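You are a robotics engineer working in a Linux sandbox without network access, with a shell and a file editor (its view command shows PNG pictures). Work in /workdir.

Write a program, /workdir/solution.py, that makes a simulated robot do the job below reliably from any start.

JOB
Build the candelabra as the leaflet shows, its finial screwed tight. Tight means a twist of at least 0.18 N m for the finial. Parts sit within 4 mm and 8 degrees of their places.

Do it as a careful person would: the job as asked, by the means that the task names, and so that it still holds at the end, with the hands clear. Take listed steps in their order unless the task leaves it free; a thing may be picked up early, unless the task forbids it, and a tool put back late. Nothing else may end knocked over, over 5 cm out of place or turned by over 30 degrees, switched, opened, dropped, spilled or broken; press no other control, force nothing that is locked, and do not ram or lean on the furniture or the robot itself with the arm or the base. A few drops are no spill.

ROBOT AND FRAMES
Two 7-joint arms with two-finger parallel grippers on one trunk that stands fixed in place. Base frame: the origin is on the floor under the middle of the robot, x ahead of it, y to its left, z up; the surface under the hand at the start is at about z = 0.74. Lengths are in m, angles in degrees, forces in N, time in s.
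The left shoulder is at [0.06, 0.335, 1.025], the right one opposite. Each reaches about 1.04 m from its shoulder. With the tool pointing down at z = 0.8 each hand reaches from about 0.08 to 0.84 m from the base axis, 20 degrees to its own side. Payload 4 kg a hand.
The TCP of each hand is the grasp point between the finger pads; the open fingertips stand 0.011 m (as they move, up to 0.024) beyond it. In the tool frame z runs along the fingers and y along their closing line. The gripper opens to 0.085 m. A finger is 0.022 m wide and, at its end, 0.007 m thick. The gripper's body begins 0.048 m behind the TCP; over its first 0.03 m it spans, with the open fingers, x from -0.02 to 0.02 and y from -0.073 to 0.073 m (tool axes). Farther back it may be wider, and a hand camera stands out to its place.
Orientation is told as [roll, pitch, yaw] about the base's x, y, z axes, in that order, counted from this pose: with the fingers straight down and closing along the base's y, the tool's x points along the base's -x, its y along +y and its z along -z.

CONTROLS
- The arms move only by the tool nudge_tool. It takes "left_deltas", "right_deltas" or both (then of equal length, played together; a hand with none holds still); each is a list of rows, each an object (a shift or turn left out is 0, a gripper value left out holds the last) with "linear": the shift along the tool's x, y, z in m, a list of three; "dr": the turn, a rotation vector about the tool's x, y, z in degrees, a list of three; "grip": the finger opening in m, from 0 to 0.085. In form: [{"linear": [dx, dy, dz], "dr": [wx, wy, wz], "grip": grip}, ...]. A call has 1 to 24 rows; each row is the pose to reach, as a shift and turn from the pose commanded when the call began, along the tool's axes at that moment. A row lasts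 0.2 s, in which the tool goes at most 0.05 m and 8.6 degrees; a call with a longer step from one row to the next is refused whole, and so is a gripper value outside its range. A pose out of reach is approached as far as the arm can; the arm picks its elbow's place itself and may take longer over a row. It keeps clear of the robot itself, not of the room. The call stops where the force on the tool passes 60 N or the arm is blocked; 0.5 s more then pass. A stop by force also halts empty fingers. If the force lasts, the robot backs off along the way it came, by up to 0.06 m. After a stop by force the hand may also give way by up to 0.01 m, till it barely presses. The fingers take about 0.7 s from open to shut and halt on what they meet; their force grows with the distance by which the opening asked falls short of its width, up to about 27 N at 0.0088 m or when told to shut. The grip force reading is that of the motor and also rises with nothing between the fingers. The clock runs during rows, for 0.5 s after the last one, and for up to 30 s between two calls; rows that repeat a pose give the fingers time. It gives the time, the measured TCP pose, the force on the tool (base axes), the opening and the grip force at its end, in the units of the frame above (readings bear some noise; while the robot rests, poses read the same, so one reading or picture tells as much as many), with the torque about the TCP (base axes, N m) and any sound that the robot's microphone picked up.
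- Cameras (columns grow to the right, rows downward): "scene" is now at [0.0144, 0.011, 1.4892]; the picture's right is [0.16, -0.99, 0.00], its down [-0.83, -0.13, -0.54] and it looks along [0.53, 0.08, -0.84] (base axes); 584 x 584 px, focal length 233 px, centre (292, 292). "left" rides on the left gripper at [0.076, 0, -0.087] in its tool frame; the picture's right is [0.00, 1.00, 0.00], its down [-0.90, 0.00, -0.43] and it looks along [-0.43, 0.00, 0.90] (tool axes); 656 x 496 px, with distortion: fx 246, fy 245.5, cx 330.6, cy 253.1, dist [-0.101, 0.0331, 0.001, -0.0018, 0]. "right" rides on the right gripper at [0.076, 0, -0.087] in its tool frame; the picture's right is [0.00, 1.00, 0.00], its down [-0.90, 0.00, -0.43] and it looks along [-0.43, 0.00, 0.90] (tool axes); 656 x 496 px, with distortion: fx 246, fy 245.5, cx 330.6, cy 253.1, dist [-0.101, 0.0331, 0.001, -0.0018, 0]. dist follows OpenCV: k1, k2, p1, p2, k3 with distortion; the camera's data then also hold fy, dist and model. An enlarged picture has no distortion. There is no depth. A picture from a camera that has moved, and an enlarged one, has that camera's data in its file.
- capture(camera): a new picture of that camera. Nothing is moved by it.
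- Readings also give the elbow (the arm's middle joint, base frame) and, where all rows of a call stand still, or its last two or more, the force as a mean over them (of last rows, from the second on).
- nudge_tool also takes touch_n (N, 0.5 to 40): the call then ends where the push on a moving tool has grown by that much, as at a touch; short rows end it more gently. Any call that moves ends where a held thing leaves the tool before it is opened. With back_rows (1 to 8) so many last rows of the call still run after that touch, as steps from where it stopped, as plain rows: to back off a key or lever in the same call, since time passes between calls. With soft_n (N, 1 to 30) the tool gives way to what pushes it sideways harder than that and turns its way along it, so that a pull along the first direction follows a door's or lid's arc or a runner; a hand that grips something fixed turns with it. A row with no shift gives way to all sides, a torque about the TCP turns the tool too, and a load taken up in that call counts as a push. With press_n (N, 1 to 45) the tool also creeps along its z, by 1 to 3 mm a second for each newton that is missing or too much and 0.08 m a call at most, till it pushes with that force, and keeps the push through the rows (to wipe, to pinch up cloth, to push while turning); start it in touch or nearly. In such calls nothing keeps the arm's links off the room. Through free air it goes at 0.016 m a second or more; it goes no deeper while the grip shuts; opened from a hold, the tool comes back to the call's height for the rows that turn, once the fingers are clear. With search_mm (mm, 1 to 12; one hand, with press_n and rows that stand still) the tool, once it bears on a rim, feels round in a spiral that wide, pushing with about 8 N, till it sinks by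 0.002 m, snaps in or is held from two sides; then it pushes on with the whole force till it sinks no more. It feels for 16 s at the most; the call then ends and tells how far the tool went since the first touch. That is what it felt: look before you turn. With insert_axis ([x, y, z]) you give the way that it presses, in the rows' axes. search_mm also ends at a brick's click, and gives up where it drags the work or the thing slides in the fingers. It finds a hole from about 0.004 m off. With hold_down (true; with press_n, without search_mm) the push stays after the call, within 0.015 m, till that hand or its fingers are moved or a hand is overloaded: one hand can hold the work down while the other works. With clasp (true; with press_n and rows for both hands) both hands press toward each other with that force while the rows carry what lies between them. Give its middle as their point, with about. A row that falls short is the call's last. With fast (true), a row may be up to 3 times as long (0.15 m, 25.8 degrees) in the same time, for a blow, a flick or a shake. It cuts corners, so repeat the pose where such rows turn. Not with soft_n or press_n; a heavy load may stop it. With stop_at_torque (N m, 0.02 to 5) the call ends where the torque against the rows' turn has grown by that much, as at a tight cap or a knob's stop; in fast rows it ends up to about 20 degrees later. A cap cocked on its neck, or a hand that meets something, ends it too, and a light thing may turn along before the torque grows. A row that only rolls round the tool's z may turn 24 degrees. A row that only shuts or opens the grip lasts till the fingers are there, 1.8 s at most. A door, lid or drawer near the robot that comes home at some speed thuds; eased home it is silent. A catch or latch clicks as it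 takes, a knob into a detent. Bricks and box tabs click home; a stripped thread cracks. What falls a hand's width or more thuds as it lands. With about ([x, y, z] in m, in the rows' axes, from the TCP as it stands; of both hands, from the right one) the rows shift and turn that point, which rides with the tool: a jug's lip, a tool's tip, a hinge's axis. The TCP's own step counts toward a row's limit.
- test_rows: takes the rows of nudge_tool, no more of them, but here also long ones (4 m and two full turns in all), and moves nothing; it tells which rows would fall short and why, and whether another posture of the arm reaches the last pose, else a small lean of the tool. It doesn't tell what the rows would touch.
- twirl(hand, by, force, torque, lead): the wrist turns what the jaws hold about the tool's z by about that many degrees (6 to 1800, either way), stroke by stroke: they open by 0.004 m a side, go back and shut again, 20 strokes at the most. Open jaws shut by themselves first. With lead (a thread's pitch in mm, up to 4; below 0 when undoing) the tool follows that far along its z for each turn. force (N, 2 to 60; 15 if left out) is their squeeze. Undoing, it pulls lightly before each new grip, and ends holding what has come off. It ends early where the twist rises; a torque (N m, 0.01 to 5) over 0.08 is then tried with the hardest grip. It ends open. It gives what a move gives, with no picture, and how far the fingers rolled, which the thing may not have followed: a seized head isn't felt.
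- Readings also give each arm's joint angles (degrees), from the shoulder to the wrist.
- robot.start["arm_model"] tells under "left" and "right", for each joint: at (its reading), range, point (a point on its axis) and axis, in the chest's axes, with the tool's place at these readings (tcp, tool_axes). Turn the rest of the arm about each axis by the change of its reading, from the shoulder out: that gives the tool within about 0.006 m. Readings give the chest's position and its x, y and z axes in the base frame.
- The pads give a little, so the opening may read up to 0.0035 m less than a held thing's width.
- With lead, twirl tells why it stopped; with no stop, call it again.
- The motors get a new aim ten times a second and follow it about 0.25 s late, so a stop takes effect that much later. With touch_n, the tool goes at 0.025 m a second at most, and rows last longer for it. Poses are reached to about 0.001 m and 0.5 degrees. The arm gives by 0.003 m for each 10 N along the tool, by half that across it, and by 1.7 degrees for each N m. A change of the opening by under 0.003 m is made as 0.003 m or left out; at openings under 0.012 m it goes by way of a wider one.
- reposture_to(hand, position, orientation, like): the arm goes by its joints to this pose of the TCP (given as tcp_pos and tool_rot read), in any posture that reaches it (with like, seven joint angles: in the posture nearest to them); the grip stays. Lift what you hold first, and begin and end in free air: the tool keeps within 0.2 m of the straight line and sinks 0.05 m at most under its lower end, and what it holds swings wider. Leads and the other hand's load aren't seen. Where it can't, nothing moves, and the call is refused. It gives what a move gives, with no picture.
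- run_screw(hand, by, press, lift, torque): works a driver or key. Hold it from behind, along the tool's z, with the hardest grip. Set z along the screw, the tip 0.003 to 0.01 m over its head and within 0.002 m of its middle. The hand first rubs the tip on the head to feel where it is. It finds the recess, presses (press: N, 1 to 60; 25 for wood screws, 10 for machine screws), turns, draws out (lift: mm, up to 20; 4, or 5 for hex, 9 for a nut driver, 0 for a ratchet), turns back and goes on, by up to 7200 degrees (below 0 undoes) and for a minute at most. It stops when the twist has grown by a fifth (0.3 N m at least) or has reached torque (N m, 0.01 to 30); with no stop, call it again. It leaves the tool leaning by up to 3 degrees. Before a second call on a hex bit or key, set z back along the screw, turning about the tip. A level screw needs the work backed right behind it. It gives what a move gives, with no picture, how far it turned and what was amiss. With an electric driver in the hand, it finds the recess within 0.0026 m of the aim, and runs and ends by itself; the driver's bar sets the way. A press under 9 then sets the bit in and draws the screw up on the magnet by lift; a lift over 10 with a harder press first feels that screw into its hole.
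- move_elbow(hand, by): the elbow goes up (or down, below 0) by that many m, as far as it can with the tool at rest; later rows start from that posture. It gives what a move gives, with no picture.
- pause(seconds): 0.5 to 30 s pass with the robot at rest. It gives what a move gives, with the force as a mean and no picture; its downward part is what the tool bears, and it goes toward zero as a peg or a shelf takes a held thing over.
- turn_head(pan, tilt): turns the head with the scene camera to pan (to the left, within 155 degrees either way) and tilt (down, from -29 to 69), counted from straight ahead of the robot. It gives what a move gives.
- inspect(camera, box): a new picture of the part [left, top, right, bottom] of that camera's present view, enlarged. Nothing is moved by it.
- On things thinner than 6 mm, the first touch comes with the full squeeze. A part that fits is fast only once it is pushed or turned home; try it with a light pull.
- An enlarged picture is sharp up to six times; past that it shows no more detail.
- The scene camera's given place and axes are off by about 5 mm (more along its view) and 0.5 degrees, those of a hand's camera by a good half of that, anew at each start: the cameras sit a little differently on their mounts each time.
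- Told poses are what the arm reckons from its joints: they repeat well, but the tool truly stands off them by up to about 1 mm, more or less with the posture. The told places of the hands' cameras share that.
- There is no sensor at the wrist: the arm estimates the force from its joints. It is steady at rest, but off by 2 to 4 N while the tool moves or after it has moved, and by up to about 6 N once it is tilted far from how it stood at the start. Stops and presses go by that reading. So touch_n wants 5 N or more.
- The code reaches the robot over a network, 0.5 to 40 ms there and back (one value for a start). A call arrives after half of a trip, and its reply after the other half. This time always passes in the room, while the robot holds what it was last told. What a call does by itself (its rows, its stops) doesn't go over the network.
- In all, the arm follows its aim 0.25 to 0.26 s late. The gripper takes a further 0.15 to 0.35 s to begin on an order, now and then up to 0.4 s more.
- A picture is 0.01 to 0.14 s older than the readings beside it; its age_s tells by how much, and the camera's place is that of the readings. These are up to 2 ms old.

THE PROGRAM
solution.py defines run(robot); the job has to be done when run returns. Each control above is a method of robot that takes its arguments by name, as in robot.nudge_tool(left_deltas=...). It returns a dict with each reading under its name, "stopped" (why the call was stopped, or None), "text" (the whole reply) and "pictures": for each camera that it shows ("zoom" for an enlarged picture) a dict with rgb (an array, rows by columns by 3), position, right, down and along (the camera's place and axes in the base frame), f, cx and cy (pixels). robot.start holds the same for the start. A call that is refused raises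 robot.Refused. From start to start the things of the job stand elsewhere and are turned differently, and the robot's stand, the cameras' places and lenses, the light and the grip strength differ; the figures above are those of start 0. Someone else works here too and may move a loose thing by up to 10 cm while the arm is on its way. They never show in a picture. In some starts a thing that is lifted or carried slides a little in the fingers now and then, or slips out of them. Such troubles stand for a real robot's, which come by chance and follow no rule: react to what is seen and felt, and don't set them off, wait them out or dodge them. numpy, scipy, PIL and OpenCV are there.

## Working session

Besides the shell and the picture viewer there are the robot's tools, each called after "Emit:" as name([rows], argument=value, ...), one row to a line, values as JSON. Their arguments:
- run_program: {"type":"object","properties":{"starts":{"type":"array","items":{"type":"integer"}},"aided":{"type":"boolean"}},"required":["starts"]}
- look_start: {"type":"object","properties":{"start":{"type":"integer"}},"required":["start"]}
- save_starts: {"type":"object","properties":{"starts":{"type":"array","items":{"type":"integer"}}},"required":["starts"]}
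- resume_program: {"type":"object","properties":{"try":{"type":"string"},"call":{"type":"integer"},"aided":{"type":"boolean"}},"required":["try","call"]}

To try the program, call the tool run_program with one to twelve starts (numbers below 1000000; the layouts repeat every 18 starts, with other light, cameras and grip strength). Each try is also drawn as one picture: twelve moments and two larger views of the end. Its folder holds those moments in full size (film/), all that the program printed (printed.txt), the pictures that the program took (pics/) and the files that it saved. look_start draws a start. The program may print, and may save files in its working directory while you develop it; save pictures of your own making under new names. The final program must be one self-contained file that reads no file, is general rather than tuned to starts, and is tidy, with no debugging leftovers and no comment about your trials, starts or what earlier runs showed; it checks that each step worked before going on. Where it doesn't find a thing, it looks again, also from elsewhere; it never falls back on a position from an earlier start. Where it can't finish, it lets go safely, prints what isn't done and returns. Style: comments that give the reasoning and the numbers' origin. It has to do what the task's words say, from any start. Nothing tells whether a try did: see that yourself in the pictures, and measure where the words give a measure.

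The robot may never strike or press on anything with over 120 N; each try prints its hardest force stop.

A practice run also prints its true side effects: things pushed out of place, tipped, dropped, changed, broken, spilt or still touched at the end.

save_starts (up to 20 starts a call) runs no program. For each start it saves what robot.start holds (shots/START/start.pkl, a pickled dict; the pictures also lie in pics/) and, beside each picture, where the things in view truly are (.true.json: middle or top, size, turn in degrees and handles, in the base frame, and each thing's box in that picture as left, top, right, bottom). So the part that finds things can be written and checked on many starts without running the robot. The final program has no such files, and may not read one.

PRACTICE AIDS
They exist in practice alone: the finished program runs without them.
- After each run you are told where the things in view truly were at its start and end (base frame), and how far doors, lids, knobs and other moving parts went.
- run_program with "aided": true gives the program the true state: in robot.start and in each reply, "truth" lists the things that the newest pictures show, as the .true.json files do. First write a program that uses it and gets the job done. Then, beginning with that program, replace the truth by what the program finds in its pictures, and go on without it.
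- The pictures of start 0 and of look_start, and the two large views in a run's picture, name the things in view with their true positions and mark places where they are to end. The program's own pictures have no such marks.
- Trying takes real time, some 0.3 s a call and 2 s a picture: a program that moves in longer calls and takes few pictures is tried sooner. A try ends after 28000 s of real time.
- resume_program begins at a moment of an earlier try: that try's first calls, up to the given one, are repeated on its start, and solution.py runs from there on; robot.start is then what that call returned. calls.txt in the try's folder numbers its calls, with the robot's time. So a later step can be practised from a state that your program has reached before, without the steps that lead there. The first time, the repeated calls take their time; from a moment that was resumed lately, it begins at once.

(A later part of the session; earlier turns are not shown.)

```bash
cd /workdir/runs/010_start0; grep -v kept log.txt | cut -c1-330 | head -50; cat calls.txt | tail -52 | tr '\n' ';' | cut -c1-1500
```

```text
[339 1] CHECKPOINT 105
[339 1] plan arm left tilt 1 0 roll -27 -29 open 0.0276 0.0276 cost 0.3 to [0.474 0.07  0.856] True
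[342 1]   locate arm [ 0.4  0.7 -0.8] at [0.3097 0.0118 0.7663] tilt 1.6 q 0.62 merit 0.53
[342 1] plan arm left tilt 2 0 roll -28 -29 open 0.0276 0.0276 cost 0.19 to [0.474 0.07  0.856] True
[347 1]   gripped 0.0096 q [39.8, 38.3, -20.0, 110.6, 21.5, 33.1, 18.8] roll -28 elbow off [ 0.03  0.02 -0.  ]
[352 1]   in hand arm [ 0.2  0.9 -1.7] 1.5 q 0.68
[352 1]   base hub [ 0.7 -0.4 -0. ] 0.2 at [0.4822 0.0503 0.85  ] q 0.56
[353 1]   above [ 0.1 -0.4 24.5]
[357 1]   lowered [-0.7  0.4 -0.4] None [-0.8, 0.6, 0.4] q [20.2, 31.4, -17.0, 92.9, 12.2, 57.8, 28.5] roll -27 elbow off [0. 0. 0.]
[357 2]   in hand arm [ 0.1 -0.6 -0.2] 0.4 q 0.33
[360 2]   seated arm [-0.2 -0.3 -0.7] 0.4 q 0.69
[360 2] CHECKPOINT 122
[360 2] plan arm left tilt 2 0 roll -36 67 open 0.0276 0.0276 cost 0.28 to [0.463 0.043 0.856] True
[362 2]   locate arm [ 0.1 -0.5 -2.3] at [0.6601 0.1589 0.7661] tilt 2.2 q 0.64 merit 0.51
[362 2] plan arm left tilt 2 0 roll -38 67 open 0.0276 0.0276 cost 0.18 to [0.463 0.043 0.856] True
[367 2]   gripped 0.0096 q [11.2, 59.3, -13.0, 58.8, 10.6, 61.7, 38.8] roll -39 elbow off [ 0.  0. -0.]
[374 2]   in hand arm [-0.3  0.5 -0.7] 0.5 q 0.7
[374 3]   base hub [ 0.5  0.6 -0. ] 0.2 at [0.4827 0.051  0.85  ] q 0.46
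[376 3]   above [ 0.3 -0.1 23.6]
[378 3]   lowered [-0.6  0.2 17.5] the force on the tool changed by [0.2, -0.5, 3.2] q [37.1, 29.8, -0.4, 89.6, 0.2, 60.9, -57.8] roll 67 elbow off [-0.02 -0.03  0.  ]
[396 3]   FELT [-3.5 -1.6 -2.2] head pan, tilt: [3.0, 56.1]
[396 3]   in hand arm [-1.  -0.5  2.9] 1.8 q 0.36
[400 3] TROUBLE the left hand didn't arrive: it fell short
[405 4] found leaflet [([0.817, -0.149, 0.872], 0.46)]
[405 6] found rack [([0.412, -0.135, 0.754], 0.66)]
[405 6] found block [([0.409, 0.465, 0.756], 0.52)]
[405 7] found foot [([0.481, 0.049, 0.814], 0.37)]
[405 7] found candle [([0.322, 0.462, 0.812], 0), ([0.38, 0.463, 0.812], 0), ([0.437, 0.464, 0.812], 0), ([0.496, 0.466, 0.812], 0)]
[405 7] found dish [([0.28, 0.382, 0.749], 0.77), ([0.409, 0.376, 0.749], 0.73), ([0.459, 0.582, 0.749], 0.72), ([0.35, 0.278, 0.749], 0.71)]
[405 18] found arm [([0.396, -0.322, 0.769], 0.47), ([0.564, -0.238, 0.767], 0.44)]
[423 22] found arm []
[428 26] found arm [([0.368, 0.008, 0.771], 0.21)]
[428 26] CHECKPOINT 152
[428 27] plan arm left tilt 18 20 roll 116 95 open 0.0276 0.0276 cost 0.74 to [0.463 0.044 0.856] True
[435 27] TROUBLE the left hand didn't arrive: it fell short
[436 27] Traceback (most recent call last):
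  File "solution.py", line 1534, in build
    self.install(todo[0].shape)
    ~~~~~~~~~~~~^^^^^^^^^^^^^^^
  File "solution.py", line 1496, in install
    plan = self.take(min(loose, key=lambda t: (t.tilt > 35, np.linalg.norm(t.middle - self.foot.middle))), self.plan_for)
  File "solution.py", line 1370, in take
    self.travel(hand, hover, plan.opening)
    ~~~~~~~~~~~^^^^^^^^^^^^^^^^^^^^^^^^^^^
  File "solution.py", line 1121, in travel
    hand.move(path[1:], grip=grip)
    ~~~~~~~~~^^^^^^^^^^^^^^^^^^^^^
  File "solution.py", line 789, in move
    raise Trouble(f"the {self.side} hand didn't arrive: {stopped or 'it fell short'}")
<run_path>.Trouble: the left hand didn't arrive: it fell short
104 339.2 s capture;105 339.3 s capture;106 339.4 s test_rows;107 341.6 s nudge_tool;108 341.6 s inspect;109 341.9 s test_rows;110 342.8 s nudge_tool;111 345.6 s nudge_tool;112 346.9 s nudge_tool;113 348.4 s nudge_tool;114 349.3 s nudge_tool;115 352.0 s nudge_tool;116 352.0 s inspect;117 353.4 s nudge_tool;118 356.6 s nudge_tool;119 356.6 s inspect;120 358.3 s nudge_tool;121 359.8 s nudge_tool;122 359.9 s inspect;123 360.1 s test_rows;124 362.4 s nudge_tool;125 362.4 s inspect;126 362.7 s test_rows;127 363.7 s nudge_tool;128 366.2 s nudge_tool;129 367.3 s nudge_tool;130 368.6 s nudge_tool;131 369.8 s nudge_tool;132 373.8 s nudge_tool;133 373.8 s inspect;134 375.6 s nudge_tool;135 377.5 s nudge_tool;136 396.0 s nudge_tool;137 396.0 s inspect;138 398.4 s nudge_tool;139 399.9 s nudge_tool;140 403.6 s nudge_tool;141 404.4 s nudge_tool;142 405.4 s turn_head;143 405.4 s inspect;144 405.4 s inspect;145 405.5 s inspect;146 405.5 s inspect;147 405.6 s inspect;148 405.6 s inspect;149 422.6 s nudge_tool;150 422.6 s inspect;151 428.3 s nudge_tool;152 428.4 s inspect;153 432.5 s test_rows;154 434.6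 s nudge_tool;155 435.9 s nudge_tool;
```

View /workdir/runs/010_start0/film.png

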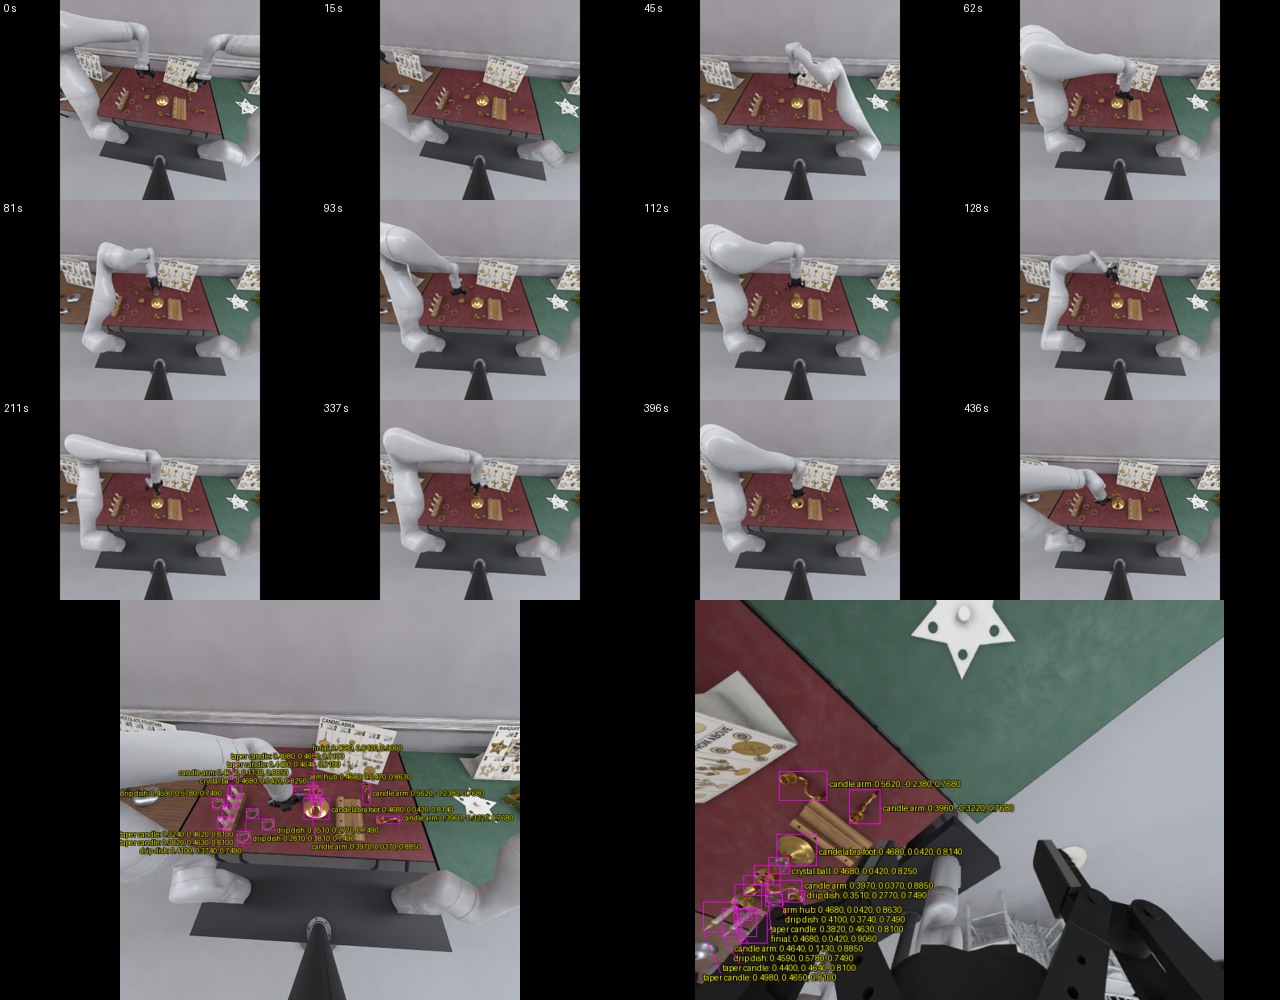

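```bash
cd /workdir; cat > solution.py <<'E'
import numpy as np
def run(robot):
    f=open('log.txt','w')
    def go(name,rows,**k):
        r=robot.nudge_tool(left_deltas=rows,**k)
        extra={a:b for a,b in r.items() if not a.startswith(('left_','right_','chest','head','text','pictures'))}
        print(name,r['left_tcp_pos'],r['left_tool_rot'],r['left_wrist_force'],r['left_gripper_width'],extra,file=f,flush=True)
        return r
    Z=[{'linear':[0,0,0]}]
    go('still',Z)
    go('press',Z*10,press_n=9)
    go('still',Z)
    go('up',[{'linear':[0,0,-.006*k]} for k in range(1,5)])
    go('off',[{'linear':[.0018,.0012,0]}])
    go('down',[{'linear':[0,0,.001*k]} for k in range(1,12)],touch_n=6)
    r=go('search',Z*2,press_n=9,search_mm=3); print(r['text'][-300:],file=f)
    go('still',Z)
    go('open',[{'grip':.0276}])
    go('up',[{'linear':[0,0,-.02*k]} for k in range(1,5)])
    go('still',Z)
E
```

```text
(no output)
```

Emit:
resume_program(try="010_start0", call=135)

```text
start 0: the program ran to its end; ended at 394 s after 11 calls; force stops 0; side effects: none; picture: runs/011_start0/film.png
truly, at the start (base frame, m): candelabra foot middle [0.481, 0.051, 0.814], turned -47.0 degrees; crystal ball middle [0.274, 0.256, 0.765], turned 175.0 degrees; arm hub middle [0.487, 0.223, 0.753], turned 113.0 degrees; candle arm middle [0.396, -0.322, 0.768], turned 93.0 degrees; drip dish middle [0.281, 0.381, 0.749], turned -126.0 degrees; taper candle middle [0.324, 0.462, 0.81], turned -89.0 degrees; candle arm middle [0.309, 0.011, 0.768], turned 88.0 degrees; drip dish middle [0.351, 0.277, 0.749], turned -100.0 degrees; taper candle middle [0.382, 0.463, 0.81], turned -89.0 degrees; candle arm middle [0.562, -0.238, 0.768], turned 2.0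 degrees; drip dish middle [0.459, 0.578, 0.749], turned 148.0 degrees; taper candle middle [0.44, 0.464, 0.81], turned -89.0 degrees; candle arm middle [0.66, 0.158, 0.768], turned 118.0 degrees; drip dish middle [0.41, 0.374, 0.749], turned -12.0 degrees; taper candle middle [0.498, 0.465, 0.81], turned -89.0 degrees; finial middle [0.6, 0.308, 0.753], turned -134.0 degrees
truly, at the end (base frame, m): candelabra foot middle [0.481, 0.051, 0.814], turned -47.0 degrees; crystal ball middle [0.481, 0.051, 0.825], turned -168.0 degrees; arm hub middle [0.482, 0.051, 0.863], turned 110.0 degrees; candle arm middle [0.396, -0.322, 0.768], turned 93.0 degrees; drip dish middle [0.281, 0.381, 0.749], turned -126.0 degrees; taper candle middle [0.324, 0.462, 0.81], turned -89.0 degrees; candle arm middle [0.457, 0.118, 0.885], turned 110.0 degrees; drip dish middle [0.351, 0.277, 0.749], turned -100.0 degrees; taper candle middle [0.382, 0.463, 0.81], turned -89.0 degrees; candle arm middle [0.562, -0.238, 0.768], turned 2.0 degrees; drip dish middle [0.459, 0.578, 0.749], turned 148.0 degrees; taper candle middle [0.44, 0.464, 0.81], turned -89.0 degrees; candle arm middle [0.415, 0.026, 0.885], turned -160.0 degrees; drip dish middle [0.41, 0.374, 0.749], turned -12.0 degrees; taper candle middle [0.498, 0.465, 0.81], turned -89.0 degrees; finial middle [0.481, 0.051, 0.906], turned 51.0 degrees
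```

```bash
cd /workdir; cat runs/011_start0/log.txt | cut -c1-420
```

```text
still [0.4417, 0.0369, 0.9265] [-0.2, -0.2, -159.7] [0.6, -0.3, 2.8] 0.0096 {'stopped': None, 'time': 378.2, "left joints allow a turn about the tool's z of": [280.0, -170.0]}
press [0.4414, 0.0365, 0.913] [-0.1, -0.4, -159.8] [-0.9, -3.4, 3.9] 0.0096 {'stopped': None, 'time': 380.7, "left joints allow a turn about the tool's z of": [280.0, -170.0]}
still [0.4415, 0.0365, 0.9129] [-0.1, -0.4, -159.8] [-0.8, -3.4, 3.7] 0.0096 {'stopped': None, 'time': 381.4, "left joints allow a turn about the tool's z of": [280.0, -170.0]}
up [0.4425, 0.0371, 0.9375] [-0.2, -0.2, -159.7] [-1.1, -1.3, 0.4] 0.0096 {'stopped': None, 'time': 382.8, "left joints allow a turn about the tool's z of": [280.0, -170.0]}
off [0.4426, 0.0365, 0.9369] [-0.3, -0.4, -159.8] [-3.2, -0.9, 1.1] 0.0096 {'stopped': None, 'time': 383.5, "left joints allow a turn about the tool's z of": [280.0, -170.0]}
down [0.4432, 0.0357, 0.9271] [-0.2, -0.2, -159.8] [-2.1, -2.0, 4.2] 0.0096 {'stopped': None, 'time': 386.2, "left joints allow a turn about the tool's z of": [280.0, -170.0]}
search [0.441, 0.0354, 0.9076] [-0.3, 0.6, -159.5] [-0.5, -0.3, 2.8] 0.0096 {'stopped': 'stopped in row 2 (left hand): it sank and bears again, or is held from two sides; the commanded pose is now the measured one', 'time': 389.8, "left joints allow a turn about the tool's z of": [290.0, -170.0], 'the left tool went since the first touch': [-0.0021, 0.0, -0.0194], 'stopped in row 2 (left hand)': 'it sank and bears ag
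nce the first touch: [-0.0021, 0.0, -0.0194]
chest position: [0.0, -0.0001, 1.0248]
chest axes: [[1.0, 0.0, 0.0], [0.0, 1.0, 0.0], [0.0, 0.0, 1.0]]
head pan, tilt: [3.0, 56.1]
stopped in row 2 (left hand): it sank and bears again, or is held from two sides; the commanded pose is now the measured one
still [0.4411, 0.0354, 0.9076] [-0.3, 0.6, -159.4] [-0.2, -0.2, 2.9] 0.0096 {'stopped': None, 'time': 390.5, "left joints allow a turn about the tool's z of": [290.0, -170.0]}
open [0.441, 0.0354, 0.9076] [-0.4, 0.6, -159.4] [-0.2, -0.4, 2.5] 0.0279 {'stopped': None, 'time': 391.6, "left joints allow a turn about the tool's z of": [290.0, -170.0]}
up [0.4409, 0.0345, 0.9882] [-0.3, 0.6, -159.4] [0.6, 0.1, 0.4] 0.0279 {'stopped': None, 'time': 392.9, "left joints allow a turn about the tool's z of": [280.0, -170.0]}
still [0.441, 0.0348, 0.9877] [-0.3, 0.6, -159.4] [0.8, 0.1, 0.5] 0.0279 {'stopped': None, 'time': 393.7, "left joints allow a turn about the tool's z of": [280.0, -170.0]}
```

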